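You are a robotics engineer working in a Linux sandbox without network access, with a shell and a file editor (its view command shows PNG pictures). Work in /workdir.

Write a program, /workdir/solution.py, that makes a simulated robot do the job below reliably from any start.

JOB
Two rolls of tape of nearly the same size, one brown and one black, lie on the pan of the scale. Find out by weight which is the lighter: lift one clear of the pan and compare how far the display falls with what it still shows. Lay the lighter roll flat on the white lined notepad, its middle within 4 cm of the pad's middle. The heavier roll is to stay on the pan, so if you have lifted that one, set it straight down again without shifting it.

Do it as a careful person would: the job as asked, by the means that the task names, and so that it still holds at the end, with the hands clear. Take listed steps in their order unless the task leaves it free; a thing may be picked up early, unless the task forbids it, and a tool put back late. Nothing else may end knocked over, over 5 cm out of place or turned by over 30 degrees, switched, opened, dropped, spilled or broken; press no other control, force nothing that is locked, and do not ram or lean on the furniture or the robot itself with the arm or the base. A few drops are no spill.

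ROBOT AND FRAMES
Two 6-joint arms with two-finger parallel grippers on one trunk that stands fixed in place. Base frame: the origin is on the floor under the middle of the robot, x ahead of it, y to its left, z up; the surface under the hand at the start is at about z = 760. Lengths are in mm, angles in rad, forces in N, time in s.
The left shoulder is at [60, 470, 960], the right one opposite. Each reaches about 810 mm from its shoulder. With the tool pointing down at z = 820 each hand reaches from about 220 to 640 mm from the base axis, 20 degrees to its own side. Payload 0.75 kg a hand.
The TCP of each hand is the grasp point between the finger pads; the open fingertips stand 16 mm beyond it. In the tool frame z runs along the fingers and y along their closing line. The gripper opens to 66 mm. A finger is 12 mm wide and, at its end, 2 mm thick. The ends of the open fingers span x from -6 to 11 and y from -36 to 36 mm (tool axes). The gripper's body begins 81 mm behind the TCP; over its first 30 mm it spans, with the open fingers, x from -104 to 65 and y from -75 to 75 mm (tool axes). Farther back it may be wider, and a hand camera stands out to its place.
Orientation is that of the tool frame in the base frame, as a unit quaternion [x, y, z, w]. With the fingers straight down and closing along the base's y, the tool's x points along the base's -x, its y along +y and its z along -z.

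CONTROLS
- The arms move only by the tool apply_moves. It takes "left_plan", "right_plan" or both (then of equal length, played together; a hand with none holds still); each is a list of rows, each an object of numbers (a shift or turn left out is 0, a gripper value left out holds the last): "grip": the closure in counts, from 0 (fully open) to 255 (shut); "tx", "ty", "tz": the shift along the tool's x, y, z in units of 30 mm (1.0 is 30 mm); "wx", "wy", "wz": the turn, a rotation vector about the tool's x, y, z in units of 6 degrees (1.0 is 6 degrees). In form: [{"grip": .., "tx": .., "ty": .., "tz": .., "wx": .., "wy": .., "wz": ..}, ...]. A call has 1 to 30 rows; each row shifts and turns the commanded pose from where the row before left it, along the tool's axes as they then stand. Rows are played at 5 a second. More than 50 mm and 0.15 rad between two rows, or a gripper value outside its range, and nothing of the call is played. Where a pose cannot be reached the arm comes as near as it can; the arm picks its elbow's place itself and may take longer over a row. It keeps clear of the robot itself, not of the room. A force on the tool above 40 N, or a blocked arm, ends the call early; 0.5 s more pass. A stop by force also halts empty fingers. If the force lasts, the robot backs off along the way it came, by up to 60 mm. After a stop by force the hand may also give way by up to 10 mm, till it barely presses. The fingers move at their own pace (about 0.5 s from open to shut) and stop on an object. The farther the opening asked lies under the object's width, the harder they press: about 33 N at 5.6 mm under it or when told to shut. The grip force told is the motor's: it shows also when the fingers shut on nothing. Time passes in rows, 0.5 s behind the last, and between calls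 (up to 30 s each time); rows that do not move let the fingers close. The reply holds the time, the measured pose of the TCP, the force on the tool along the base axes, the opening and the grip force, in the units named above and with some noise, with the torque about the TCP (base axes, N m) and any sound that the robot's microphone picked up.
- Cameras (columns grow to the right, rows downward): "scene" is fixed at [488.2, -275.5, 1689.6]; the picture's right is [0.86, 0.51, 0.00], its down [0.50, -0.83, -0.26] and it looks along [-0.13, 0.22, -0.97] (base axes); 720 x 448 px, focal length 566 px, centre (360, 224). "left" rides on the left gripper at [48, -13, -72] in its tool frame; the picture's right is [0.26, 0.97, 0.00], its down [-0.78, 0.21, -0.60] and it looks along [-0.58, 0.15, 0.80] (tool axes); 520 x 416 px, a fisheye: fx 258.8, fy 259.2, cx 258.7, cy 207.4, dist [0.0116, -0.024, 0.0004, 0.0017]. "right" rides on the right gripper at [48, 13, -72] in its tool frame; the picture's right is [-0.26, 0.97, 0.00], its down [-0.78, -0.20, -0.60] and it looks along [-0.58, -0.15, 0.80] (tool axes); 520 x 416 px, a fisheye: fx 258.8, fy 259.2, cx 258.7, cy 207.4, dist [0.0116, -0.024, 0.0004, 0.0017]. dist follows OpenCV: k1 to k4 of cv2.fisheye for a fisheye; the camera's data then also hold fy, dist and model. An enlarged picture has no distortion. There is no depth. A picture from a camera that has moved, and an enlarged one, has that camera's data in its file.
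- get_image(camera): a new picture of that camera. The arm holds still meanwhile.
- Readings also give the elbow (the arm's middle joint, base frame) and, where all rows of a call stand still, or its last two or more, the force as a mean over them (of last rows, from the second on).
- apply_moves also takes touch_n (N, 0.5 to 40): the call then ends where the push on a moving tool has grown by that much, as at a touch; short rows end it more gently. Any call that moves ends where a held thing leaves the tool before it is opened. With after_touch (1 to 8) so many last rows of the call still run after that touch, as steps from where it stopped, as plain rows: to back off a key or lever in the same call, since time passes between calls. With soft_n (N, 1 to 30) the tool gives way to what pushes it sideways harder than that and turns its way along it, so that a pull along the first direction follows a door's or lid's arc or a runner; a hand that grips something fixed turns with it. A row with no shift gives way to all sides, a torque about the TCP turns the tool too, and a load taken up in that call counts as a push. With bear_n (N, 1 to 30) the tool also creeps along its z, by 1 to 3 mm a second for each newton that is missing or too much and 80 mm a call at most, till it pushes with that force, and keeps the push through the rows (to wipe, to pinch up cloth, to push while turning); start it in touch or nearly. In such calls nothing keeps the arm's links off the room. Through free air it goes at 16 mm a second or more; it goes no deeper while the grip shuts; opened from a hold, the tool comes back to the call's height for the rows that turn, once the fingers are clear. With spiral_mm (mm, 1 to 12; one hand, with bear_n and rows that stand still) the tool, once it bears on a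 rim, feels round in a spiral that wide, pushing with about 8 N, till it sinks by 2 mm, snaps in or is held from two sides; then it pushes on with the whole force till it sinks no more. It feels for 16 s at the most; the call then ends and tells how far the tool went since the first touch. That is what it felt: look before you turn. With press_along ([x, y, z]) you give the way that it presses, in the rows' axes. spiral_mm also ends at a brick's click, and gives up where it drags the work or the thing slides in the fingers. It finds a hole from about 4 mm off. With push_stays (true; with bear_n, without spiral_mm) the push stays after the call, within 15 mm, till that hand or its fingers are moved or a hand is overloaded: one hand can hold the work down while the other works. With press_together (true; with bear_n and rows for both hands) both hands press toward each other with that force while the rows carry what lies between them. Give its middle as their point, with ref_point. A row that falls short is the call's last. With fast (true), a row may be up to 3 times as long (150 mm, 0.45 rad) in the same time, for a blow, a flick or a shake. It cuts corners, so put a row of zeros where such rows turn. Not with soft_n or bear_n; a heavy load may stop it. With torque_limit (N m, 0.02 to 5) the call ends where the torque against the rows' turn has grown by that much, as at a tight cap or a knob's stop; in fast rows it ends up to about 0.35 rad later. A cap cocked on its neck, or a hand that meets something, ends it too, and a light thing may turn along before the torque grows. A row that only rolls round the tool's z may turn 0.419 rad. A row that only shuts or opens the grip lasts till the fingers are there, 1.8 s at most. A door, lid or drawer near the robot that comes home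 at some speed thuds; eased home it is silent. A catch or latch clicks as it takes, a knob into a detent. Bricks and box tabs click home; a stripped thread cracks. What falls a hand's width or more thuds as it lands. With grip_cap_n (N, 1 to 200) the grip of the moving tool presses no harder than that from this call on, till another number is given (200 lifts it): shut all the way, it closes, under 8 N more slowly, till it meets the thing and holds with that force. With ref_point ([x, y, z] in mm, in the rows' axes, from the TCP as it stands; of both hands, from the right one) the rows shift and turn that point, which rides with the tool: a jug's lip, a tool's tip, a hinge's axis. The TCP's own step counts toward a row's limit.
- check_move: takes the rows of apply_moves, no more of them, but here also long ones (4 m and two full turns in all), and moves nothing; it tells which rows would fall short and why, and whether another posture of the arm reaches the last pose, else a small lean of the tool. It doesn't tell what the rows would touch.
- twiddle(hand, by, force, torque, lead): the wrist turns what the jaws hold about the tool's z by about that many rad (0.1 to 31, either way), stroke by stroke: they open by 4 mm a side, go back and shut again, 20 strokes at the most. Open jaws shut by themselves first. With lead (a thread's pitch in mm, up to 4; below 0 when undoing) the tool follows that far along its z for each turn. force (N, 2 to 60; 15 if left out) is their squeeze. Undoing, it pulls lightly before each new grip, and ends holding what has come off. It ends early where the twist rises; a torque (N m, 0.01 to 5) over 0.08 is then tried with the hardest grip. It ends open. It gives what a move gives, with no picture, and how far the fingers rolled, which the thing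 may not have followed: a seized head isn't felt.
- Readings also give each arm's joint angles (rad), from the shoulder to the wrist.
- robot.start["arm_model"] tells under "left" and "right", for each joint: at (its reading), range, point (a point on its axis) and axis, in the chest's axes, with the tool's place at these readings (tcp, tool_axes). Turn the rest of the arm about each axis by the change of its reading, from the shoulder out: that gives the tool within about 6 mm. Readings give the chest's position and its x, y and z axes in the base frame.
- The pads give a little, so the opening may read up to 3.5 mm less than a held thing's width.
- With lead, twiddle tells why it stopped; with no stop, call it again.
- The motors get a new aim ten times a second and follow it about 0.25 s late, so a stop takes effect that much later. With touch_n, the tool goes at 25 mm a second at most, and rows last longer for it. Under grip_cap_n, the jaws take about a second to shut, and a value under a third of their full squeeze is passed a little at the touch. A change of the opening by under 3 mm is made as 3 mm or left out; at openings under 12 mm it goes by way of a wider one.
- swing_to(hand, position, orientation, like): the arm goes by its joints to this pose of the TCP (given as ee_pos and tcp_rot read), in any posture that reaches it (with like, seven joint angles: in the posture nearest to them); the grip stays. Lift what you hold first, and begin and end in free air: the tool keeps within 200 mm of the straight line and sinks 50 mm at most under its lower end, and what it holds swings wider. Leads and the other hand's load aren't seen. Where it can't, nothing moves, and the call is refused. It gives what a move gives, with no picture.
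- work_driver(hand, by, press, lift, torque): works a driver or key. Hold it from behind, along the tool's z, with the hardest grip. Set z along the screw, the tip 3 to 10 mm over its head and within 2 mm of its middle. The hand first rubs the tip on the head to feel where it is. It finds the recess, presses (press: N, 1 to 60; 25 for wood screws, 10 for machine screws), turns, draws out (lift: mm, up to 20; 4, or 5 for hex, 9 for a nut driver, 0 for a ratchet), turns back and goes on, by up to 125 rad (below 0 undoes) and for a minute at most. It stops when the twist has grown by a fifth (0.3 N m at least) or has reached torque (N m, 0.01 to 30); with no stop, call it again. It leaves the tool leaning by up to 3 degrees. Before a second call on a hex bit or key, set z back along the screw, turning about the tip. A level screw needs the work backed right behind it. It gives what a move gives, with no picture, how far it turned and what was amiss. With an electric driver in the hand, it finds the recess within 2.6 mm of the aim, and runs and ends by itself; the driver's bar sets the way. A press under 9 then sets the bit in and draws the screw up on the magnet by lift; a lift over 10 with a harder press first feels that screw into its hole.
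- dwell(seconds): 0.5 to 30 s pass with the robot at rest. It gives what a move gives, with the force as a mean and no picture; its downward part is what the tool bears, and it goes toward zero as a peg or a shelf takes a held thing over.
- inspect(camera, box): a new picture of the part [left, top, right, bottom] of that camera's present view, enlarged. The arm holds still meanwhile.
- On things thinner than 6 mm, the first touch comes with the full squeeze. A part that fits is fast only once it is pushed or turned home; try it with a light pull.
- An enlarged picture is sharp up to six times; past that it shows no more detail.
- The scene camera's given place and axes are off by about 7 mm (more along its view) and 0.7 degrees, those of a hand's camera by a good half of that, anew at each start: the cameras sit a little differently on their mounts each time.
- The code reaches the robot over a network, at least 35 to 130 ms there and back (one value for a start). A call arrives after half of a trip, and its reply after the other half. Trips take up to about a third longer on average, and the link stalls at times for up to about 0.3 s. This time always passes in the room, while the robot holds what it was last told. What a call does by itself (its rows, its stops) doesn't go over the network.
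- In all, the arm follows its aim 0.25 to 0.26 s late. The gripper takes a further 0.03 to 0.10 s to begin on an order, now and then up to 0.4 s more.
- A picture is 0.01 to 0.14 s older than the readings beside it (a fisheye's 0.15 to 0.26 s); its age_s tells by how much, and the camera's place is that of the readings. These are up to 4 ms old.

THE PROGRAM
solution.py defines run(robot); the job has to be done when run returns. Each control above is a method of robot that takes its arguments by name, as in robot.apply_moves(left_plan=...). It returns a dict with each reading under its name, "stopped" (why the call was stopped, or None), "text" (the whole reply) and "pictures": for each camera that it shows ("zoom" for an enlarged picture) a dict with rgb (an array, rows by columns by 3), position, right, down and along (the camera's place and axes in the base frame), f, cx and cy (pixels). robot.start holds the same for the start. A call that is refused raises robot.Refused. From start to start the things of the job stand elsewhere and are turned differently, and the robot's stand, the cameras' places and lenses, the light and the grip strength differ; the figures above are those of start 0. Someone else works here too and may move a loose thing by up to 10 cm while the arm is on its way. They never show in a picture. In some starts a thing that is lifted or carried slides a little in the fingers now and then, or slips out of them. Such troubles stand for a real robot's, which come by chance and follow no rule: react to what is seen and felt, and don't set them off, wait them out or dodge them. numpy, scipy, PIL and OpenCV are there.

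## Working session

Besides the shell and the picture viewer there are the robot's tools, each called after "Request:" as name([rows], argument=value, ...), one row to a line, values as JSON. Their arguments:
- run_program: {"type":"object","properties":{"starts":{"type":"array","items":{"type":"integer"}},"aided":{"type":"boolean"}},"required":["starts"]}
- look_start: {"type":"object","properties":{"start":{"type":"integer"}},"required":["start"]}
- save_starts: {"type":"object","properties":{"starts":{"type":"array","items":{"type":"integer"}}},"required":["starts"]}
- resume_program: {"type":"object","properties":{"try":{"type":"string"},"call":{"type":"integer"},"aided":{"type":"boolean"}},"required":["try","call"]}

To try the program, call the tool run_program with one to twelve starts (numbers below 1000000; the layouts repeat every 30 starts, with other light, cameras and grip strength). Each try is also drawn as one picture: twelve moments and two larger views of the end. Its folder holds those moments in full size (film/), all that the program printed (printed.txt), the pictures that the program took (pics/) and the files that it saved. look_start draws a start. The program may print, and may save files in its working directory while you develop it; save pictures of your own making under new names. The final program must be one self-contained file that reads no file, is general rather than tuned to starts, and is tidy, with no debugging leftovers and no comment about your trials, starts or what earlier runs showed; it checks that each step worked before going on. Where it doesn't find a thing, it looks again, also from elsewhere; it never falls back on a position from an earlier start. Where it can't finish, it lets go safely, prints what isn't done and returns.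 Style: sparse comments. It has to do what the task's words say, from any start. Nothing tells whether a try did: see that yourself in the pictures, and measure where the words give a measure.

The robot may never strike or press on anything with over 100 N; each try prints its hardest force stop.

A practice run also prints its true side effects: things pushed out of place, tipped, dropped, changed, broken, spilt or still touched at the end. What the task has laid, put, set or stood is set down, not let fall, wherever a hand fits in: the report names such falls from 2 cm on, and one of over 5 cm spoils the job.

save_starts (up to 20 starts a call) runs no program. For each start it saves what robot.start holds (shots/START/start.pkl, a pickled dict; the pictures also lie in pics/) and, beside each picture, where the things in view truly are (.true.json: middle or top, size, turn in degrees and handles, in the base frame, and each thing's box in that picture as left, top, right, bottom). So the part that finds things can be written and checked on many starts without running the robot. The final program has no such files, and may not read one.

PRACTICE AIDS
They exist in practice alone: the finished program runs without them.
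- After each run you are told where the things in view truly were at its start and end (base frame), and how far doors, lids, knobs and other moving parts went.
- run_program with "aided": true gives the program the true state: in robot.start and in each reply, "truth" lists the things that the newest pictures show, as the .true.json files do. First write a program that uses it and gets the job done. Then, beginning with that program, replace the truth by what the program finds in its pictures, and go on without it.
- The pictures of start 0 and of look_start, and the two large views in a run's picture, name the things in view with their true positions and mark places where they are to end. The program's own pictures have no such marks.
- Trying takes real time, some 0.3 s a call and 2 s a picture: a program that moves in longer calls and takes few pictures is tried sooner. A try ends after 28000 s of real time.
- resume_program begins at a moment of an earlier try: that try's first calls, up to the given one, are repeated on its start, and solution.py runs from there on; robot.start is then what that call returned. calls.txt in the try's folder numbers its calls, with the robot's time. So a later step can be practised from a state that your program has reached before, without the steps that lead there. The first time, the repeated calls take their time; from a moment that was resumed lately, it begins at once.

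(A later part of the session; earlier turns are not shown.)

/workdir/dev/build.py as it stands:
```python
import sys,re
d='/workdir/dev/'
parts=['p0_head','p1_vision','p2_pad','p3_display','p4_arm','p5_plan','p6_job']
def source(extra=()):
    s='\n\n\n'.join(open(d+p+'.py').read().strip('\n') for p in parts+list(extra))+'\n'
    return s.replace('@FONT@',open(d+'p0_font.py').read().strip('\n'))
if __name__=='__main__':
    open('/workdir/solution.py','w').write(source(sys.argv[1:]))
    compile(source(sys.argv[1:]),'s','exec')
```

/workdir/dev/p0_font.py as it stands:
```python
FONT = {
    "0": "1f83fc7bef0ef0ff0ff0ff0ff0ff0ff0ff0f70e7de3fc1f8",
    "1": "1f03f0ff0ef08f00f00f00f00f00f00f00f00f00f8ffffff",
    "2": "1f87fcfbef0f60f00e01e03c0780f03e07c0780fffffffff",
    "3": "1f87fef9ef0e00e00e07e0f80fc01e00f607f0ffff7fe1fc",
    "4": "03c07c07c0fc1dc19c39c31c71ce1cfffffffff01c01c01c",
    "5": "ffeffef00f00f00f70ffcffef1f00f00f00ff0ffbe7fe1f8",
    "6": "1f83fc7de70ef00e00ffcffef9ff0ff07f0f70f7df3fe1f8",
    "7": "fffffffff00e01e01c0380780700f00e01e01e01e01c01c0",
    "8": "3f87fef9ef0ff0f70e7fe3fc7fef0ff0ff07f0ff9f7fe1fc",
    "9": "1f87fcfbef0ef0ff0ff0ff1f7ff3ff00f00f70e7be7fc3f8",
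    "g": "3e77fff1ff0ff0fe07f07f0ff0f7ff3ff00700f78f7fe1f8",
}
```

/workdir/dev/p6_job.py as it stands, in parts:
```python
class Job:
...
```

```bash
cd /workdir; cat dev/p0_head.py; cat dev/p4_arm.py dev/p5_plan.py
```

```text
"""Weigh two rolls of tape against each other and lay the lighter one on the notepad.

The right hand takes a roll by its wall; the left hand's camera reads the display.
Lengths are in mm, angles in rad. A roll's place is the middle of its top face.
"""
from collections import namedtuple

import cv2
import numpy as np
from scipy.ndimage import maximum_filter
from scipy.spatial.transform import Rotation

UP = np.array([0.0, 0.0, 1.0])
PAD_Z, PAN_Z = 768.0, 865.0
PAD_HALF, PAD_DRIFT = np.array([74.0, 52.5]), 160.0
ROLL_HEIGHT, BORE, CORE = 48.0, 38.0, 41.0
RADIUS = {"brown": 54.3, "black": 57.5}
OTHER = {"brown": "black", "black": "brown"}
BENCH = ((200.0, 760.0), (-700.0, 330.0))
GRIP_DEPTH, GRIP_OPENING = 16.0, 50.0
TRIES = 8

# Corners of the scale's pan, sloping front, pole and display, from the middle of the rolls.
SCALE_BOXES = np.array([[(-100, -165, 0), (185, 165, PAN_Z)],
                        [(-145, -165, 0), (-100, 165, 850)],
                        [(-190, -165, 0), (-145, 165, 825)],
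                        [(130, -25, 0), (185, 25, 1070)],
                        [(125, -90, 1060), (190, 90, 1190)]])
DISPLAY = np.array([135.0, 0.0, 1125.0])
BASE_PLATE = ((-200, -700, 0), (185, 700, 840))

# The display's characters, 12 by 16 bits each.
@FONT@

Sighting = namedtuple("Sighting", "place axes support")
Hold = namedtuple("Hold", "hand grip yaw place")


class Unfinished(Exception):
    pass


def unit(v):
    return v / (np.linalg.norm(v, axis=-1, keepdims=True) + 1e-9)


def turn(rotvec):
    return cv2.Rodrigues(np.asarray(rotvec, float))[0]


def rotvec(matrix):
    return Rotation.from_matrix(matrix).as_rotvec()


def heading(yaw):
    return np.array([np.cos(yaw), np.sin(yaw), 0.0])


def bearing(v):
    return np.arctan2(v[1], v[0])


def apart(a, b):
    return np.hypot(*(a - b)[:2])


def tool_axes(yaw, lean):
    """Fingers down, leaning by `lean` toward `yaw`, closing level and across it."""
    return turn(UP * yaw) @ turn([0, np.pi - lean, 0])


def closure(opening):
    return round(255 * (1 - min(opening, 66) / 66))


class Chain:
    """Kinematics of one arm in the base frame."""

    JOINTS = [0, 1, 3, 4, 5, 6]

    def __init__(self, start, side):
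        model = start["arm_model"][side]
        chest, origin = np.array(start["chest axes"]).T, np.array(start["chest position"])
        self.zero = np.array(model["at"])[self.JOINTS]
        self.limits = np.array(model["range"])[self.JOINTS]
        self.points = np.array(model["point"])[self.JOINTS] @ chest.T + origin
        self.pivots = unit(np.array(model["axis"])[self.JOINTS] @ chest.T)
        self.tcp = chest @ model["tcp"] + origin
        self.axes = Rotation.from_matrix(chest @ np.array(model["tool_axes"]).T).as_matrix()
        self.shoulder = self.points[1]
        self.span = np.linalg.norm(np.diff(self.points[[1, 2, 4]], axis=0), axis=1).sum()
        self.hand_length = np.linalg.norm(self.tcp - self.points[4])

    def forward(self, angles):
        rotation, shift, points, pivots = np.eye(3), np.zeros(3), [], []
        for point, pivot, angle in zip(self.points, self.pivots, angles - self.zero):
            points.append(rotation @ point + shift)
            pivots.append(rotation @ pivot)
            rotation = rotation @ turn(pivot * angle)
            shift = points[-1] - rotation @ point
        return rotation @ self.tcp + shift, rotation @ self.axes, np.array(points), np.array(pivots)

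    def inverse(self, place, axes, angles):
        for _ in range(30):
            at, at_axes, points, pivots = self.forward(angles)
            error = np.r_[place - at, 200 * rotvec(axes @ at_axes.T)]
            if np.abs(error).max() < 0.05:
                break
            slopes = np.vstack([np.cross(pivots, at - points).T, 200 * pivots.T])
            step = np.linalg.solve(slopes.T @ slopes + 20 * np.eye(6), slopes.T @ error)
            angles = np.clip(angles + step / max(1, np.abs(step).max() / 0.3), *self.limits.T)
        return angles

    def spare_reach(self, place, axes):
        return self.span - np.linalg.norm(place - self.hand_length * axes[:, 2] - self.shoulder)


class Rig:
    """The robot with its latest readings."""

    def __init__(self, robot):
        self.robot = robot
        self.readings = robot.start

    def call(self, control, **arguments):
        self.readings = getattr(self.robot, control)(**arguments)
        return self.readings["stopped"]

    def view(self, camera):
        return View(self.robot.get_image(camera=camera)["pictures"][camera])

    def zoom(self, camera, box):
        return View(self.robot.inspect(camera=camera, box=box)["pictures"]["zoom"])


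class Hand:
    """Moves one tool along straight lines, leading each joint by what friction holds it back."""

    PLAY = np.array([0.002, 0.020, 0.010, 0.003, 0.006, 0.004])
    SAFE_Z = 1000.0

    def __init__(self, rig, side):
        self.rig, self.side = rig, side
        self.chain = Chain(rig.readings, side)
        self.sag = np.array([0, -0.010, 0, 0, -0.002, 0])
        self.level = np.eye(3)
        self.aim = self.place, self.read_axes

    def reading(self, name):
        return self.rig.readings[f"{self.side}_{name}"]

    @property
    def place(self):
        return np.array(self.reading("ee_pos"))

    @property
    def read_axes(self):
        return Rotation.from_quat(self.reading("tcp_rot")).as_matrix()

    @property
    def axes(self):
        return self.level @ self.read_axes

    @property
    def angles(self):
        rounded = np.array(self.reading("joint angles"))[Chain.JOINTS]
        return self.chain.inverse(self.place, self.read_axes, rounded)

    def lag(self):
        angles = self.angles
        return self.chain.inverse(*self.aim, angles) - angles

    def view(self):
        """A picture, its camera turned by the tool's known tilt from its readings."""
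        view = self.rig.view(self.side)
        view.position = self.place + self.level @ (view.position - self.place)
        view.axes = self.level @ view.axes
        return view

    def level_by(self, flat):
        """Learn the tool's tilt from a thing seen lying flat; return its corrected place."""
        change = turn(np.cross(flat.axes[:, 2], UP))
        self.level = change @ self.level
        return self.place + change @ (flat.place - self.place)

    def move(self, place, axes=None, step=25.0, opening=None, **options):
        """One straight move; returns why it was stopped, or None."""
        start, start_axes, angles = self.place, self.read_axes, self.angles
        swing = np.zeros(3) if axes is None else rotvec(self.level.T @ axes @ start_axes.T)
        count = int(max(np.linalg.norm(place - start) / step, np.linalg.norm(swing) / 0.09)) + 1
        lead, stuck_at, last_way = self.lag(), angles, np.zeros(6)
        ahead = np.maximum(lead, self.sag + self.PLAY)
        behind = np.minimum(lead, self.sag - self.PLAY)
        first, aims = angles, [self.aim]
        for share in np.arange(1, count + 1) / count:
            angles = self.chain.inverse(start + share * (place - start),
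                                        turn(share * swing) @ start_axes, angles)
            moving = np.abs(angles - stuck_at) > 0.003
            last_way = np.sign(angles - stuck_at) * moving
            lead = np.where(moving, np.where(last_way > 0, ahead, behind), lead)
            stuck_at = np.where(moving, angles, stuck_at)
            if len(aims) == 1:
                aims.append(self.chain.forward(first + lead)[:2])
            aims.append(self.chain.forward(angles + lead)[:2])
        stopped = self.play(aims, opening, **options)
        if not stopped and np.linalg.norm(self.place - place) < 15:
            miss = self.lag() - self.sag - last_way * self.PLAY
            self.sag = self.sag + 0.4 * miss * (last_way * (self.angles - first) > 0.002)
        return stopped

    def play(self, aims, opening=None, **options):
        rows, ends = [], []
        for (a, a_axes), (b, b_axes) in zip(aims, aims[1:]):
            swing = rotvec(a_axes.T @ b_axes)
            parts = int(max(np.linalg.norm(b - a) / 45, np.linalg.norm(swing) / 0.14)) + 1
            for k in range(parts):
                shift = (a_axes @ turn(swing * k / parts)).T @ (b - a) / parts
                values = np.r_[shift / 30, np.degrees(swing) / parts / 6]
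                rows.append(dict(zip(("tx", "ty", "tz", "wx", "wy", "wz"), values.tolist())))
                ends.append((a + (b - a) * (k + 1) / parts, a_axes @ turn(swing * (k + 1) / parts)))
        if opening is not None:
            rows[0]["grip"] = closure(opening)
        for k in range(0, len(rows), 30):
            stopped = self.rig.call("apply_moves", **{f"{self.side}_plan": rows[k:k + 30]}, **options)
            if stopped:
                self.aim = self.place, self.read_axes
                return stopped
            self.aim = ends[k:k + 30][-1]
        return None

    def sink(self, lowest):
        """Go on down in short steps till the tool stays behind, then ease off."""
        free_gap = self.place[2] - self.aim[0][2]
        while self.place[2] > lowest:
            stopped = self.play([self.aim, (self.aim[0] - 4 * UP, self.aim[1])])
            gap = self.place[2] - self.aim[0][2]
            if stopped:
                return stopped
            if gap > free_gap + 8:
                return self.play([self.aim, (self.aim[0] + (gap - free_gap) * UP, self.aim[1])])
            free_gap = min(free_gap, gap)
        return None

    def within_reach(self, place, axes):
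        """The place, drawn toward the shoulder so that the arm stays bent."""
        short = max(0, 28 - self.chain.spare_reach(place, axes))
        return place - 1.2 * short * heading(bearing(place - self.chain.shoulder))

    def travel(self, place, axes, opening=None):
        """Go to a pose, if it is far then by way of a height that clears the rolls on the pan."""
        if apart(place, self.place) > 90:
            if self.place[2] < self.SAFE_Z - 20:
                self.move(self.within_reach(np.append(self.place[:2], self.SAFE_Z), self.axes))
            if place[2] < self.SAFE_Z - 20:
                self.move(self.within_reach(np.append(place[:2], self.SAFE_Z), axes), axes, 35, opening)
        self.move(place, axes, 30, opening)

    def park(self):
        place = self.chain.shoulder + (220, 90 * np.sign(self.chain.shoulder[1]), 110)
        if np.linalg.norm(self.place - place) > 20:
            self.travel(place, tool_axes(0, 0.2))

    def look_at(self, spot):
        yaw = bearing(spot - self.chain.shoulder)
        self.travel(np.append(spot[:2], 1040) - 180 * heading(yaw), tool_axes(yaw, 0.15))

    def set_opening(self, *openings):
        rows = [row for opening in openings for row in ({"grip": closure(opening)}, {})]
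        self.rig.call("apply_moves", **{f"{self.side}_plan": rows})
class Grip(namedtuple("Grip", "name side lean")):
    """A hold on a roll's wall, at its left (side 1) or right (side -1)."""

    def pose(self, roll, yaw):
        axes = tool_axes(yaw, self.lean)
        wall = roll + self.side * axes[:, 1] * (BORE + RADIUS[self.name]) / 2
        return wall - GRIP_DEPTH * UP, axes


def hand_points():
    """Points that span the fingers, the camera, the gripper's body and the wrist."""
    blocks = [((-6, 11), (-34, 34), (-40, -12)), ((-15, 20), (-50, 50), (-80, -45)),
              ((25, 65), (-35, 35), (-111, -66)), ((-35, 35), (-75, 75), (-111, -81)),
              ((-104, 0), (-45, 45), (-140, -81)), ((-50, 50), (-50, 50), (-240, -120))]
    return np.concatenate([np.stack(np.meshgrid(*(np.linspace(*span, 5) for span in block)), -1)
                           .reshape(-1, 3) for block in blocks])


class Planner:
    """Chooses grips and heights that one arm reaches clear of the scale and the other roll."""

    HAND = hand_points()
    RIM = np.array([58 * heading(a) - ROLL_HEIGHT * UP for a in np.arange(16) * np.pi / 8])

    def __init__(self, chain, scale, other_roll):
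        self.chain, self.other_roll = chain, other_roll
        self.boxes = np.concatenate([SCALE_BOXES + scale, [BASE_PLATE]])

    def clearance(self, points):
        outside = np.maximum(self.boxes[:, 0] - points[:, None], points[:, None] - self.boxes[:, 1])
        to_boxes = np.linalg.norm(np.maximum(outside, 0), axis=2) + np.minimum(outside.max(2), 0)
        offset = points - self.other_roll
        beside = np.linalg.norm(offset[:, :2], axis=1) - max(RADIUS.values())
        to_roll = np.hypot(np.maximum(beside, 0), np.maximum(offset[:, 2], 0))
        return min(to_boxes.min(), to_roll.min())

    def best_yaw(self, grip, roll):
        """The spare room in mm (under 0: out of reach or touching) and the yaw that gives it."""
        outward = bearing(roll - self.chain.shoulder)
        options = []
        for aside in np.radians(np.arange(-50, 51, 10)):
            place, axes = grip.pose(roll, outward + aside)
            hand = place + self.HAND @ axes.T
            room = min(self.clearance(hand + rise * UP) for rise in (0, 50, 110))
            reach = self.chain.spare_reach(place + 40 * UP, axes) - 8
            options.append((min(room, 1.5 * reach, 33) - 12 * aside ** 2, outward + aside))
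        return max(options)

    def best_grip(self, name, roll, goal):
        """The grip that can take the roll and best suits the goal too, with its merit."""
        options = []
        for side in (1, -1):
            for lean in np.radians(np.arange(18, 44, 5)):
                grip = Grip(name, side, lean)
                take, put = (self.best_yaw(grip, end)[0] for end in (roll, goal))
                merit = min(take, put) + 0.3 * max(take, put) - 12 * abs(lean - 0.4)
                options.append((merit + 20 * min(take - 5, 0), grip))
        return max(options)

    def nearest_spot(self, grip, goal):
        """The goal, or the place nearest to it where this grip can set the roll down."""
        shifts = [np.zeros(3)] + [r * heading(a) for r in (15, 35, 70, 110, 160)
                                  for a in np.arange(10) * np.pi / 5]
        for spot in goal + np.array(shifts):
            spare, yaw = self.best_yaw(grip, spot)
            if spare > 3 and self.clearance(spot + self.RIM) > 3:
                return spot, yaw
        raise Unfinished("the notepad is out of reach")

    def carry_height(self, grip, start, start_yaw, end, end_yaw):
        """The lowest height of the roll's top that clears all on the straight way."""
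        droop = 25 * grip.lean * UP
        for z in np.arange(max(start[2], end[2]) + 30, 1020, 10):
            gaps = []
            for share in np.linspace(0, 1, 9):
                roll = np.append((start + share * (end - start))[:2], z)
                place, axes = grip.pose(roll, start_yaw + share * (end_yaw - start_yaw))
                gaps.append(self.clearance(np.r_[place + self.HAND @ axes.T, roll - droop + self.RIM]))
            if min(gaps) > 22:
                break
        return z
```

```bash
cd /workdir; cat dev/p6_job.py; cat dev/dbg.py
```

```text
class Job:
    def __init__(self, robot):
        self.rig = Rig(robot)
        self.right, self.left = Hand(self.rig, "right"), Hand(self.rig, "left")
        self.places, self.axes = {}, {}
        self.from_scene, self.scene_error = set(), np.zeros(3)
        self.hold, self.display_box = None, None

    # Looking

    def scene(self):
        view = self.rig.view("scene")
        view.position += self.scene_error
        return view

    def views(self, near):
        """Pictures from one place after another, each with the hand that took it, if any."""
        yield self.scene(), None
        self.park()
        yield self.scene(), None
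        spots = [np.array([450.0, y, 0]) for y in (-300, 0, -520, 200)]
        for spot in spots if near is None else [near] + spots:
            for hand in sorted((self.left, self.right), key=lambda h: apart(h.chain.shoulder, spot)):
                if apart(hand.chain.shoulder, spot) < 720:
                    hand.look_at(spot)
                    yield hand.view(), hand
                    hand.park()

    def note(self, name, sighting, hand=None):
        self.axes[name] = sighting.axes
        if hand:
            self.places[name] = hand.level_by(sighting)
            self.from_scene.discard(name)
        else:
            self.places[name] = sighting.place
            self.from_scene.add(name)

    def shift_scene(self, error):
        """Bring the scene camera, and all that it has seen, into line with a hand's camera."""
        self.scene_error = self.scene_error + error
        for name in self.from_scene:
            self.places[name] = self.places[name] + error

    def search(self, name, finder, complaint):
        for view, hand in self.views(self.places.get(name)):
            found = finder(view)
            if found:
                return self.note(name, found, hand)
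        raise Unfinished(complaint)

    def search_roll(self, name, floors=(PAN_Z, PAD_Z - 4)):
        def finder(view):
            fits = [find_roll(view, name, floor) for floor in floors]
            return max((f for f in fits if f and f.support > 0.52), key=lambda f: f.support, default=None)

        self.search(name, finder, f"the {name} roll was not found lying flat")

    def pad_in(self, view, roll):
        return find_pad(view, self.places.get("pad"), self.axes.get("pad"), roll)

    def search_pad(self, roll=None):
        self.search("pad", lambda view: self.pad_in(view, roll), "the notepad was not found")

    def survey(self):
        for name in RADIUS:
            self.search_roll(name, [PAN_Z])
        self.places["scale"] = (self.places["brown"] + self.places["black"]) * (0.5, 0.5, 0)
        if self.from_scene:
            self.from_scene.add("scale")
        self.search_pad()

    # Weighing

    def watch_display(self, attempt):
        display = self.places["scale"] + DISPLAY
        place = np.array([270, max(display[1] + 340, 40), 1220]) + attempt * np.array([-15, 35, 30])
        self.left.travel(place, tool_axes(bearing(display - place) - 0.2, np.radians(40)))
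        view = self.left.view()
        spot = glow_spot(view, display, 110)
        spot = view.project(display) if spot is None else spot
        self.display_box = [int(c) for c in (*(spot - 43), *(spot + 43))]

    def grams(self):
        """What the display shows once it is steady."""
        for attempt in range(4):
            if attempt and not self.hold:
                self.right.park()
            if attempt or not self.display_box:
                self.watch_display(attempt)
            last = None
            for _ in range(4):
                self.rig.call("dwell", seconds=0.5)
                shown = read_grams(self.rig.zoom("left", self.display_box), self.places["scale"] + DISPLAY)
                if shown is not None and shown == last:
                    return shown
                last = shown
        raise Unfinished("the display could not be read")

    def grams_left(self):
        """Raise the held roll till the display falls no further; None if the roll is lost."""
        last = None
        for _ in range(5):
            if last is not None:
                self.right.move(self.right.place + 10 * UP, step=8)
            if not self.holding():
                break
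            shown = self.grams()
            if shown == last and self.holding():
                return shown
            last = shown
        return None

    def weigh(self):
        """Lift a roll and return the lighter one's name; the heavier is set down again."""
        name = min(RADIUS, key=lambda name: apart(self.places[name], self.places["pad"]))
        total = self.grams()
        for _ in range(TRIES):
            if not self.pick(name, [self.right]):
                continue
            rest = self.grams_left()
            if rest is None:
                self.put_back()
            elif not 0 < abs(total - 2 * rest) < total / 2:
                self.put_back()
                total = self.grams()
            else:
                print(f"The {name} roll weighs {total - rest} g and the {OTHER[name]} roll {rest} g.")
                if total - rest < rest:
                    return name
                self.put_back()
                return OTHER[name]
        raise Unfinished("the rolls could not be weighed")

    # Handling

    def park(self):
        for hand in (self.left, self.right):
            if not self.hold or hand is not self.hold.hand:
                hand.park()
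        self.display_box = None

    def planner(self, hand, name):
        return Planner(hand.chain, self.places["scale"], self.places[OTHER[name]])

    def goal(self):
        return np.append(self.places["pad"][:2], PAD_Z + ROLL_HEIGHT)

    def holding(self):
        return self.hold is not None and 12 < self.hold.hand.reading("gripper_width") < 30

    def approach(self, hand, grip):
        """Bring the open fingers over the roll's wall; return their yaw, or None to start anew."""
        name, other, planned = grip.name, OTHER[grip.name], self.places[grip.name]
        yaw = self.planner(hand, name).best_yaw(grip, planned)[1]
        for rise, back in ((120, 50), (55, 0), (55, 0)):
            last, by_scene = self.places[name], name in self.from_scene
            place, axes = grip.pose(last, yaw)
            hand.travel(place + rise * UP - back * heading(yaw), axes, GRIP_OPENING)
            view = hand.view()
            seen = find_roll(view, name, last[2] - ROLL_HEIGHT, last)
            if not seen:
                hand.travel(hand.place + 60 * UP - 60 * heading(yaw), axes)
                self.search_roll(name)
                return None
            self.note(name, seen, hand)
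            if apart(self.places[name], planned) > 45:
                return None
            if by_scene:
                self.shift_scene((self.places[name] - last) * (1, 1, 0))
            beside = back and find_roll(view, other, PAN_Z, self.places[other])
            if beside and apart(beside.place, self.places[other]) > 45:
                self.places[other] = beside.place
                return None
            if not back and apart(self.places[name], last) < 10:
                return yaw
        return None

    def pick(self, name, hands):
        """Take the roll by its wall and lift it clear; False if that failed."""
        grips = {hand: self.planner(hand, name).best_grip(name, self.places[name], self.goal())
                 for hand in hands}
        hand = max(hands, key=grips.get)
        for idle in set(hands) - {hand}:
            idle.park()
        grip = grips[hand][1]
        yaw = self.approach(hand, grip)
        if yaw is None:
            return False
        place, axes = grip.pose(self.places[name], yaw)
        if hand.move(place, axes, touch_n=12) and hand.place[2] > place[2] + 42:
            hand.move(place, axes, touch_n=15)
        if np.linalg.norm(hand.place - place) > 12:
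            hand.move(hand.place + 60 * UP)
            return False
        hand.set_opening(0)
        self.hold = Hold(hand, grip, yaw, hand.place)
        if self.holding():
            hand.move(self.hold.place + 30 * UP, axes, step=8)
        if not self.holding():
            self.let_go()
        return self.holding()

    def let_go(self):
        """Open by stages, so that the roll settles where it is, and rise clear of it."""
        hand, self.hold = self.hold.hand, None
        width = hand.reading("gripper_width")
        if width > 8:
            hand.set_opening(width - 3, width + 1, width + 4, width + 8, max(width + 12, GRIP_OPENING))
        hand.move(hand.place + (70 if width > 8 else 40) * UP)

    def set_down(self, place, axes):
        """Lower the roll till it bears, the tool at about `place`; False if it was lost."""
        hand = self.hold.hand
        # Friction in a stretched arm can read as a force, so after a stop aim a little nearer.
        nearer = 12 * heading(bearing(hand.chain.shoulder - place))
        for spot in place + np.outer(range(4), nearer):
            stopped = self.holding() and (hand.move(spot + 28 * UP, axes, 12) or hand.sink(spot[2] - 30))
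            if not stopped:
                break
        kept = self.holding()
        self.let_go()
        return kept

    def put_back(self):
        self.set_down(self.hold.place, tool_axes(self.hold.yaw, self.hold.grip.lean))

    def carry(self):
        """Take the held roll to the notepad and set it down; False if it was lost."""
        hand, grip, start_yaw, _ = self.hold
        planner = self.planner(hand, grip.name)
        spot, yaw = planner.nearest_spot(grip, self.goal())
        z = planner.carry_height(grip, self.places[grip.name], start_yaw, spot, yaw) - GRIP_DEPTH
        place, axes = grip.pose(spot, yaw)
        if hand.place[2] < z - 5:
            hand.move(np.append(hand.place[:2], z), step=12)
        above = hand.within_reach(np.append(place[:2], hand.place[2]), axes)
        for _ in range(3):
            if self.holding() and apart(hand.place, above) > 12:
                hand.move(above, axes, step=16)
        self.places[grip.name] = spot
        return self.set_down(place, axes)

    def deliver(self, name):
        for _ in range(TRIES):
            if not self.hold and not self.pick(name, [self.right, self.left]):
                continue
            self.park()
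            pad = self.pad_in(self.scene(), self.places[name])
            if pad:
                self.note("pad", pad)
            laid = self.carry()
            self.park()
            self.search_roll(name)
            self.search_pad(self.places[name])
            miss = apart(self.places[name], self.places["pad"])
            if laid and miss < 25:
                print(f"The {name} roll lies {miss:.0f} mm from the notepad's middle.")
                return
        raise Unfinished(f"the {name} roll is not in the middle of the notepad")


def run(robot):
    job = Job(robot)
    try:
        job.survey()
        lighter = job.weigh()
        job.deliver(lighter)
        job.search_roll(OTHER[lighter], [PAN_Z])
        print(f"The {OTHER[lighter]} roll lies on the pan.")
    except (Unfinished, robot.Refused) as trouble:
        print(f"Not done: {trouble}.")
        if job.hold:
            job.put_back()
    job.park()
np.set_printoptions(precision=1, suppress=True, linewidth=200)
TRUTH = {}
_log = open('log.txt', 'w')
def log(*a): print(*a, file=_log, flush=True)
def _truth(r):
    for t in r.get('truth') or []:
        o = TRUTH.get(t['name'])
        if o and t['name'] in ('duct tape', 'dispatch pad', 'parcel scale', 'shipping label') and 'centre' in t and np.linalg.norm(np.subtract(o['centre'], t['centre'])) > 8: log('  MOVED', t['name'], o['centre'], t['centre'])
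        TRUTH[t['name']] = t
def _tr():
    return ' '.join(f"{n[:3]}{[int(c) for c in TRUTH[n]['centre']]}{TRUTH[n].get('tilt')}" for n in ('brown parcel tape', 'duct tape', 'dispatch pad') if n in TRUTH)
_call = Rig.call
def _call2(self, control, **a):
    s = _call(self, control, **a); _truth(self.readings)
    t = [l for l in self.readings['text'].split('\n') if any(k in l.lower() for k in ('sound', 'heard', 'short', 'thud', 'micro'))]
    if s or t: log('  !!', s, t)
    return s
Rig.call = _call2
_move = Hand.move
def _move2(self, place, axes=None, *a, **k):
    s = _move(self, place, axes, *a, **k)
    rot = np.degrees(rotvec(self.axes @ axes.T)) if axes is not None else ''
    log(f"  t{self.rig.readings['clock']} {self.side[0]} to {place} err {self.place - place} {rot} F {self.reading('wrist_force')} w {self.reading('gripper_width')} {self.reading('grasp_force')}", _tr())
    return s
Hand.move = _move2
def _wrap(name):
    f = globals()[name]
    def g(view, *a, **k):
        r = f(view, *a, **k)
        log(f"  {name} {'hand' if view.fisheye else 'fixed'}", a[0] if a and isinstance(a[0], str) else '', (r.place, round(r.support, 2), np.degrees(np.cross(UP, r.axes[:, 2]))[:2]) if isinstance(r, Sighting) else r)
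        return r
    globals()[name] = g
for _n in ('find_roll', 'find_pad', 'read_grams'): _wrap(_n)
def _trace(name):
    f = getattr(Job, name)
    def g(self, *a, **k):
        log(name, [x for x in a if isinstance(x, (str, int)) or name == 'shift_scene'], _tr()); r = f(self, *a, **k)
        if r is not None: log(name, '->', r)
        return r
    setattr(Job, name, g)
for _n in list(vars(Job)):
    if _n not in ('__init__', 'scene', 'free_hands', 'views', 'search', 'planner', 'goal', 'holding', 'park', 'note', 'pad_in') and callable(getattr(Job, _n)) and not _n.startswith('_'): _trace(_n)
_play = Hand.play
def _play2(self, aims, *a, **k):
    s = _play(self, aims, *a, **k)
    if len(aims) == 2: log(f"   step gap {self.place - self.aim[0]} F {self.reading('wrist_force')}", _tr())
    return s
Hand.play = _play2

_so = Hand.set_opening
def _so2(self, *o):
    _so(self, *o); log('   opening', o[-1], self.reading('gripper_width'), self.place, _tr())
Hand.set_opening = _so2
```

```bash
cd /workdir; cat dev/p1_vision.py dev/p2_pad.py dev/p3_display.py; cat dev/sum.py
```

```text
class View:
    """A picture with its camera; `marks` holds log brightness and warmth of colour."""

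    def __init__(self, picture):
        self.data = picture
        self.position = np.array(picture["position"], float)
        self.axes = Rotation.from_matrix(
            np.array([picture[k] for k in ("right", "down", "along")]).T).as_matrix()
        self.fisheye = picture.get("model") == "fisheye"
        rgb = picture["rgb"].astype(np.float32)
        grey = rgb.mean(2)
        unclipped = rgb.max(2) < 250
        white = rgb[unclipped & (grey >= np.percentile(grey[unclipped], 75))].mean(0)
        self.white = np.percentile(grey, 90)
        self.rgb = rgb * (white.mean() / white)
        warmth = 3 * (self.rgb[..., 0] - self.rgb[..., 2]) / (self.rgb.sum(2) + 60)
        self.marks = cv2.GaussianBlur(np.dstack([np.log(grey + 20), warmth]), (0, 0), 0.7)

    def project(self, points):
        x, y, z = np.moveaxis((points - self.position) @ self.axes, -1, 0)
        if self.fisheye:
            r = np.hypot(x, y) + 1e-9
            t = np.arctan2(r, z)
            gain = t * np.polyval([*self.data["dist"][::-1], 1], t * t) / r
            gain = np.where(t < 1.0, gain, 1e3)
        else:
            gain = 1 / np.maximum(z, 1e-3)
        return np.stack([self.data["cx"] + self.data["f"] * x * gain,
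                         self.data["cy"] + self.data.get("fy", self.data["f"]) * y * gain], -1)

    def ray(self, pixel):
        xy = (np.asarray(pixel) - (self.data["cx"], self.data["cy"])) / self.data["f"]
        if self.fisheye:
            t = np.linspace(0, 1.3, 200)
            bent = t * np.polyval([*self.data["dist"][::-1], 1], t * t)
            xy = unit(xy) * np.tan(np.interp(np.linalg.norm(xy), bent, t))
        return self.axes @ unit(np.append(xy, 1))

    def inside(self, pixels):
        return ((pixels > 1) & (pixels < np.array(self.rgb.shape[1::-1]) - 2)).all(-1)

    @staticmethod
    def sample(image, pixels):
        grid = np.clip(pixels, -1, 5000).astype(np.float32)
        return cv2.remap(image, grid, None, cv2.INTER_LINEAR, borderMode=cv2.BORDER_REPLICATE)


def fit_outline(view, outline, place, axes, spans, give):
    """Fit a thing's edges to the picture and return a Sighting.

    outline(place, axes) gives points, their tangents, the way inward and the change of
    the marks to expect that way. `spans` are the search widths in mm, wide to narrow;
    `give` is how far the height and the tilt may be expected to be off.
    """
    height, upright = place[2], axes[:, 2]
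    for span in spans:
        points, tangents, inward, expected = outline(place, axes)
        pixels = view.project(points)
        normals = unit(view.project(points + tangents) - pixels)[:, ::-1] * (1, -1)
        normals *= np.sign(((view.project(points + inward) - pixels) * normals).sum(1))[:, None]
        per_mm = view.data["f"] / np.linalg.norm(place - view.position)
        reach = max(span * per_mm, 2.0)
        steps = np.linspace(-reach, reach, 41)
        line = pixels[:, None] + steps[:, None] * normals[:, None]
        across = max(1.0, 0.7 * per_mm) * normals[:, None]
        change = view.sample(view.marks, line + across) - view.sample(view.marks, line - across)
        answer = (change * expected[:, None]).sum(2)
        peak = (answer == maximum_filter(answer, (1, 5))) & (np.abs(steps) < reach)
        answer = np.where(peak, np.clip(answer, 0, None), 0)
        best = (np.sqrt(answer) * np.exp(-0.5 * (steps / reach) ** 2)).argmax(1)
        strength = np.minimum(answer[np.arange(len(best)), best] / 0.12, 1) * view.inside(pixels)
        found = steps[best]

        def moved(delta):
            return place + delta[:3] + (points - place) @ turn(delta[3:]).T

        slopes = np.stack([((view.project(moved(d)) - pixels) * normals).sum(1) / d.sum()
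                           for d in np.diag([0.1] * 3 + [1e-3] * 3)], 1)
        slopes = np.clip(slopes, -1e3, 1e3)
        firmness = np.array([1 / 60, 1 / 60, 1 / give[0], 1 / give[1], 1 / give[1], 3])
        offset = np.r_[0, 0, height - place[2], np.cross(axes[:, 2], upright)[:2], 0]
        delta = np.zeros(6)
        for width in np.geomspace(reach, max(0.8, reach / 5), 6):
            weights = strength / (1 + ((found - slopes @ delta) / width) ** 2) ** 2 / width ** 2 / 6
            delta = np.linalg.solve(slopes.T * weights @ slopes + np.diag(firmness ** 2),
                                    slopes.T * weights @ found + firmness ** 2 * offset)
        place, axes = place + delta[:3], turn(delta[3:]) @ axes
    close = np.abs(found - slopes @ delta) < max(1.0, 1.2 * per_mm)
    return Sighting(place, axes, float((strength * close).mean()))


def glare(view, marks):
    """How much these marks look like glossy tape that mirrors a lamp to the far camera."""
    bright = np.clip((marks[..., 0] - np.log(view.white + 20) + 0.25) / 0.1, 0, 1)
    return bright * np.clip((0.35 - marks[..., 1]) / 0.15, 0, 1) * (not view.fisheye)


def roll_outline(view, name):
    radius, eye = RADIUS[name], view.position
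    body = (0, 1) if name == "brown" else (-1, 0)

    def outline(place, axes):
        up = axes[:, 2]
        above = (eye - place) @ up
        aside = eye - place - above * up
        front, reach = unit(aside), np.linalg.norm(aside)
        left = np.cross(up, front)
        angle = np.arange(48)[:, None] * np.pi / 24
        out = np.cos(angle) * front + np.sin(angle) * left
        along = np.cross(up, out)
        near = np.cos(angle[:, 0]) * reach > radius
        depth = ROLL_HEIGHT / max(above, 1)
        floor_behind = np.linalg.norm(BORE * out + (BORE * out - aside) * depth, axis=1) < BORE
        foot_seen = np.linalg.norm(BORE * out + aside * depth, axis=1) < (BORE - 2) * (1 + depth)
        face = view.sample(view.marks, view.project(place + out * (CORE + radius) / 2)[None])[0]
        white = (glare(view, face) > 0.5) & (name == "brown")
        circles = [(radius, 0, ~near & ~white, body), (radius, ROLL_HEIGHT, near, body),
                   (CORE, 0, ~white, (1, -1) if name == "brown" else (1, 0)),
                   (CORE, 0, white, (-1, 1)),
                   (BORE, 0, floor_behind, (0, -1)), (BORE, 0, ~floor_behind, (-1, 0)),
                   (BORE, ROLL_HEIGHT, foot_seen, (0, -1))]
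        parts = [(place + r * out[k] - drop * up, along[k], -out[k], np.tile(e, (k.sum(), 1)))
                 for r, drop, k, e in circles]
        if reach > 1.5 * radius:
            drops = np.linspace(6, ROLL_HEIGHT - 6, 5)[:, None]
            for side in (-1, 1):
                limb = radius / reach * front + side * np.sqrt(1 - (radius / reach) ** 2) * left
                parts.append((place + radius * limb - drops * up,
                              *(np.tile(v, (5, 1)) for v in (up, -limb, body))))
        return [np.concatenate(column) for column in zip(*parts)]

    return outline


def tape_colour(view, name):
    """How much each pixel looks like that tape, from 0 to 1."""
    red, green, blue = np.moveaxis(cv2.blur(view.rgb, (3, 3)), -1, 0)
    if name == "black":
        dark = np.clip((0.62 - green / view.white) / 0.15, 0, 1)
        return dark * np.clip((0.4 - np.abs(view.marks[..., 1])) / 0.2, 0, 1)
    hue = (green - blue) / np.maximum(red - blue, 1)
    orange = np.clip((0.3 - np.abs(hue - 0.5)) / 0.1, 0, 1)
    warm = np.clip((view.marks[..., 1] - 0.15) / 0.35, 0, 1)
    return np.maximum(orange * warm, 0.5 * glare(view, view.marks))


def grid_peaks(score, count):
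    rows, columns = np.nonzero((score == maximum_filter(score, 5)) & (score > 0))
    order = np.argsort(-score[rows, columns])[:count]
    return zip(rows[order], columns[order])


def search_grid(near, within, z, pitch):
    limits = BENCH if near is None else [(c - within, c + within) for c in near[:2]]
    x, y = np.meshgrid(*(np.arange(a, b, pitch) for a, b in limits))
    return np.dstack([x, y, np.full_like(x, z)])


def roll_verdict(view, name, sighting, colour):
    """The sighting if its top has the tape's colour and its edges are there, else None."""
    ring = np.array([heading(a) for a in np.arange(32) * np.pi / 16]) @ sighting.axes.T
    pixels = view.project(sighting.place + ring * (CORE + RADIUS[name]) / 2)
    share = (view.sample(colour, pixels[None])[0] * view.inside(pixels)).mean()
    return sighting if share > 0.3 and sighting.support > 0.4 else None


def find_roll(view, name, floor, near=None, within=140):
    """Look for a roll lying flat on a surface at height `floor`."""
    colour = tape_colour(view, name).astype(np.float32)
    grid = search_grid(near, within, floor + ROLL_HEIGHT, 5.0)
    centres = grid.reshape(-1, 1, 3)
    out = np.array([heading(a) for a in np.arange(20) * np.pi / 10])
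    radius = RADIUS[name]
    near_side = ((view.position - centres) * out).sum(2) > radius

    def look(image, r, drop=0.0):
        pixels = view.project(centres + r * out - np.multiply.outer(drop, UP))
        return view.sample(image, pixels), view.inside(pixels)

    top, seen = look(colour, (CORE + radius) / 2)
    face = look(view.marks, (CORE + radius) / 2)[0]
    around = look(view.marks, radius + 8, near_side * ROLL_HEIGHT)[0]
    hole = look(view.marks, BORE - 4)[0]
    if name == "brown":
        warmer_core = np.maximum(look(view.marks, BORE + 1)[0], hole)[..., 1] - face[..., 1]
        outer = np.maximum((face - around)[..., 1], glare(view, face) * warmer_core)
        inner = np.maximum(np.abs(hole - face).sum(2), glare(view, face) * warmer_core)
    else:
        outer, inner = (around - face)[..., 0], (hole - face).sum(2)
    score = (seen * (0.3 + top) * np.clip(outer / 0.4, 0, 1)).mean(1) \
        * (seen * (0.3 + top) * np.clip(inner / 0.4, 0, 1)).mean(1)
    give = (25, 0.09) if view.fisheye else (8, 0.012)
    outline = roll_outline(view, name)
    fits = [fit_outline(view, outline, grid[k], np.eye(3), (12, 9, 6, 4, 3, 2, 2), give)
            for k in grid_peaks(score.reshape(grid.shape[:2]), 5)]
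    fits = [f for f in fits if roll_verdict(view, name, f, colour)]
    return max(fits, key=lambda f: f.support, default=None)


def pad_border(per_side):
    """Points on the pad's four sides in its own plane, and the way inward at each."""
    spread = np.linspace(-0.92, 0.92, per_side)[:, None]
    points, inward = [], []
    for out in np.array([[1, 0], [0, 1], [-1, 0], [0, -1]]):
        points.append((out + spread * out[::-1]) * PAD_HALF)
        inward.append(np.tile(-out, (per_side, 1)))
    return np.concatenate(points), np.concatenate(inward)


def in_sight(view, points, roll):
    """Which of the points are not hidden by a roll at that place."""
    if roll is None:
        return np.ones(points.shape[:-1], bool)
    gaps = []
    for z in roll[2] - np.linspace(0, ROLL_HEIGHT, 4):
        passing = points + (view.position - points) * (z - points[..., 2:]) / (view.position[2] - PAD_Z)
        gaps.append(np.linalg.norm((passing - roll)[..., :2], axis=-1))
    return np.min(gaps, axis=0) > max(RADIUS.values()) + 2


def pad_outline(view, roll):
    def outline(place, axes):
        points, inward = (v @ axes[:, :2].T for v in pad_border(24))
        expected = np.outer(in_sight(view, place + points, roll), (4, 0))
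        return place + points, np.cross(axes[:, 2], inward), inward, expected

    return outline


def pad_verdict(view, sighting, roll):
    """The share of the pad's free edges that show, or 0 if its face is not white."""
    place, flat = sighting.place, sighting.axes[:, :2].T
    free = in_sight(view, place + pad_border(24)[0] @ flat, roll).mean()
    face = np.dstack(np.meshgrid(*(np.linspace(-0.88, 0.88, 16) * h for h in PAD_HALF)))
    face = place + face @ flat
    pixels = view.project(face[in_sight(view, face, roll)][None])
    if free < 0.4 or pixels.size < 20:
        return 0.0
    light, warmth = np.moveaxis(view.sample(view.marks, pixels), -1, 0)
    white = max(np.percentile(light, 85), np.log(0.85 * view.white + 20))
    paper = (light > white - (0.25 if roll is None else 0.55)) & (np.abs(warmth) < 0.25) & view.inside(pixels)
    return sighting.support / free if paper.mean() > 0.5 else 0.0


def pad_guesses(view, near, roll):
    """Places and axes at which a bright rectangle of the pad's size may lie."""
    pitch, margin = 3.0, 32
    grid = search_grid(near, PAD_DRIFT + pitch * margin, PAD_Z, pitch)
    pixels = view.project(grid)
    light = cv2.GaussianBlur(view.sample(view.marks, pixels)[..., 0], (0, 0), 0.7)
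    bright = view.inside(pixels) * np.clip((light - np.log(view.white + 20) + 0.35) / 0.15, 0, 1)
    bright, hidden = bright.astype(np.float32), ~in_sight(view, grid, roll)
    points, inward = pad_border(16)
    yaws = np.arange(0, np.pi, np.pi / 45)

    def shifted(image, by):
        return cv2.warpAffine(image, np.c_[np.eye(2), -by], image.shape[::-1],
                              borderMode=cv2.BORDER_REPLICATE)

    def side_score(side, way):
        edge = np.clip((shifted(light, way) - shifted(light, -way)) / 0.04, 0, 1) * shifted(bright, way)
        edge[hidden] = 0.5
        kernel = np.zeros((2 * margin + 1,) * 2, np.float32)
        np.add.at(kernel, tuple(np.round(side[:, ::-1] + margin).astype(int).T), 1 / 16)
        return np.sqrt(np.abs(cv2.filter2D(edge, -1, kernel, borderType=cv2.BORDER_CONSTANT)) + 0.05)

    flats = [turn(UP * yaw)[:2, :2].T for yaw in yaws]
    scores = np.array([sum(map(side_score, np.split(points @ flat / pitch, 4), 1.3 * inward[::16] @ flat))
                       for flat in flats])
    return [(grid[k], turn(UP * yaws[scores[:, k[0], k[1]].argmax()]))
            for k in grid_peaks(scores.max(0), 12)]


def find_pad(view, near=None, axes=None, roll=None):
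    """Look for the notepad, round the pose it was last seen in if any; `roll` may hide a part."""
    give = (20, 0.06) if view.fisheye else (8, 0.012)
    least = 0.85 if view.fisheye else 0.7 if roll is None else 0.8

    def fit(pose, spans, credit=0.0):
        found = fit_outline(view, pad_outline(view, roll), *pose, spans, give)
        return found._replace(support=pad_verdict(view, found, roll) + credit)

    fits = [fit(guess, (10, 7, 5, 3, 3)) for guess in pad_guesses(view, near, roll)]
    if near is not None:
        fits = [f for f in fits if apart(f.place, near) < PAD_DRIFT] + [fit((near, axes), (5, 3, 3), 0.1)]
    return max((f for f in fits if f.support > least), key=lambda f: f.support, default=None)
def glow_spot(view, near, within):
    """The pixel of the display's green glow, within so many pixels of `near`, or None."""
    red, green, blue = np.moveaxis(view.rgb, -1, 0)
    size = 9 * view.data["f"] / np.linalg.norm(near - view.position)
    glow = np.clip(green - np.maximum(red, blue) - 3, 0, 25) / 25
    dark = cv2.GaussianBlur((green < 0.45 * view.white).astype(np.float32), (0, 0), 2 * size)
    score = cv2.GaussianBlur(glow, (0, 0), size) * (dark > 0.3)
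    pixels = np.dstack(np.indices(score.shape)[::-1])
    score *= np.linalg.norm(pixels - view.project(near), axis=2) < within
    if score.max() < 0.08:
        return None
    peak = pixels[score == score.max()][0]
    blob = (score > 0.5 * score.max()) & (np.linalg.norm(pixels - peak, axis=2) < 6 * size)
    return pixels[blob].mean(0)


def glyphs(view, near):
    """The display's lit characters from left to right, as pixel lists in an upright view."""
    spot = glow_spot(view, near, np.inf)
    if spot is None:
        return []
    middle = view.position + view.ray(spot) * np.linalg.norm(near - view.position)
    y, z = np.meshgrid(np.arange(65, -65, -0.2), np.arange(24, -24, -0.2))
    red, green, blue = np.moveaxis(
        view.sample(view.rgb, view.project(middle + np.dstack([0 * y, y, z]))), -1, 0)
    lit = green > 0.65 * np.percentile(green[60:-60, 170:-170], 97)
    glow = green - np.maximum(red, blue) > 5
    count, labels = cv2.connectedComponents(lit.astype(np.uint8), connectivity=4)
    found = []
    for label in range(1, count):
        blob = (labels == label).astype(np.uint8)
        if blob.sum() < 500 or glow[cv2.dilate(blob, np.ones((15, 15))) > lit].mean() < 0.6:
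            continue
        points = np.argwhere(blob)[:, ::-1].astype(float)
        width, height = np.ptp(points, axis=0) + 1
        joined = max(1, round(width / height / 0.72))
        part = (points[:, 0] - points[:, 0].min()) * joined // width
        found += [points[part == k] for k in range(joined)]
    return sorted(found, key=lambda points: points[:, 0].mean())


def stencil(points):
    """A character stretched to fill a cell of 12 by 16."""
    low, high = np.percentile(points, (0.2, 99.8), axis=0)
    return np.histogram2d(*((points - low) / (high - low)).T[::-1], (16, 12), [(0, 1)] * 2)[0]


def signature(cell):
    cell = cv2.GaussianBlur(cell.astype(np.float32), (0, 0), 0.6, borderType=cv2.BORDER_CONSTANT)
    return unit(cell.ravel() - cell.mean())


def read_grams(view, near):
    """The number on the display, or None unless it reads clearly as digits and a "g"."""
    found = glyphs(view, near)
    if not 2 <= len(found) <= 5:
        return None
    known = np.array([signature(np.unpackbits(np.frombuffer(bytes.fromhex(bits), np.uint8))
                                .reshape(16, 12)) for bits in FONT.values()])
    slants = np.linspace(-0.15, 0.15, 5)
    matches = max((np.array([known @ signature(stencil(points @ [[1, a], [b, 1]])) for points in found])
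                   for a in slants for b in slants), key=lambda m: m.max(1).sum())
    text = "".join(list(FONT)[k] for k in matches.argmax(1))
    second, best = np.sort(matches, axis=1)[:, -2:].T
    clear = best.min() > 0.8 and (best - second).min() > 0.04
    return int(text[:-1]) if clear and text[:-1].isdigit() and text[-1] == "g" else None
import sys,glob,re,numpy as np
for d in sorted(glob.glob(f'/workdir/runs/{sys.argv[1]}_start*'),key=lambda d:int(d.split('start')[1])):
    L=open(d+'/log.txt').read().split('\n')
    F=[np.linalg.norm(eval(m)) for l in L for m in re.findall(r'F (\[[^\]]*\])',l)]
    lg=[re.findall(r'bro(\[[^\]]*\]\d+)',l) for l in L if l.startswith('let_go')]
    w=[re.findall(r' w (\S+) (\S+)',L[i-1]) for i,l in enumerate(L) if l.startswith('pick -> True')]
    print(d.split('/')[-1],'maxF',round(max(F)),'picks',sum(l.startswith('pick [') for l in L),'w',w,'let_go',lg,'none',sum(l.endswith('None') and 'find_pad' in l for l in L))
    last=None
    for l in L:
        m=re.findall(r'bro(\[[^\]]*\])',l); ww=re.findall(r' w (\S+)',l)
        if m:
            p=np.array(eval(m[0]))
            if last is not None and ww and float(ww[0])>40 and np.linalg.norm(p-last)>10: print('      brown moved',last,p)
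            last=p
        if 'MOVED' in l or '!!' in l or 'read_grams fixed  None' in l or 'hand brown None' in l: print('     ',l[:260])
```

View /workdir/start0/pics/000_scene.png

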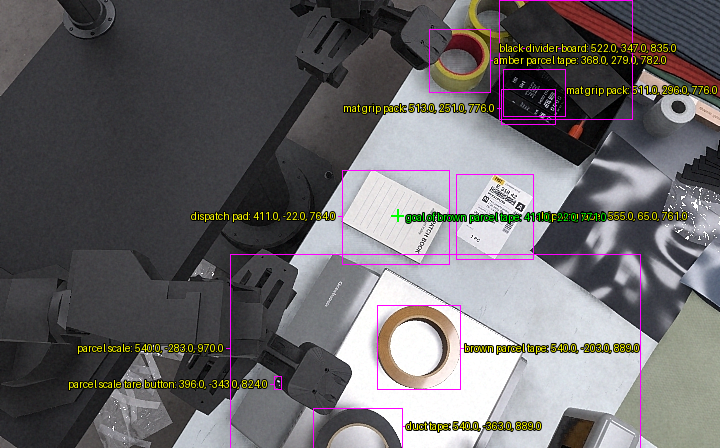

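```bash
cd /workdir; cat > dev/injA.py <<'EOF'
_weigh = Job.weigh
def _weighA(self):
    pad = self.places["pad"]
    self.places["pad"] = self.places["black"] + (0, -100, 0)
    pick = self.pick
    def pick2(*a):
        self.places["pad"] = pad
        self.pick = pick
        return pick(*a)
    self.pick = pick2
    return _weigh(self)
Job.weigh = _weighA
EOF
python3 dev/build.py dbg injA; ls runs | tail -3
```

```text
016_start57
017_start41
017_start48
```

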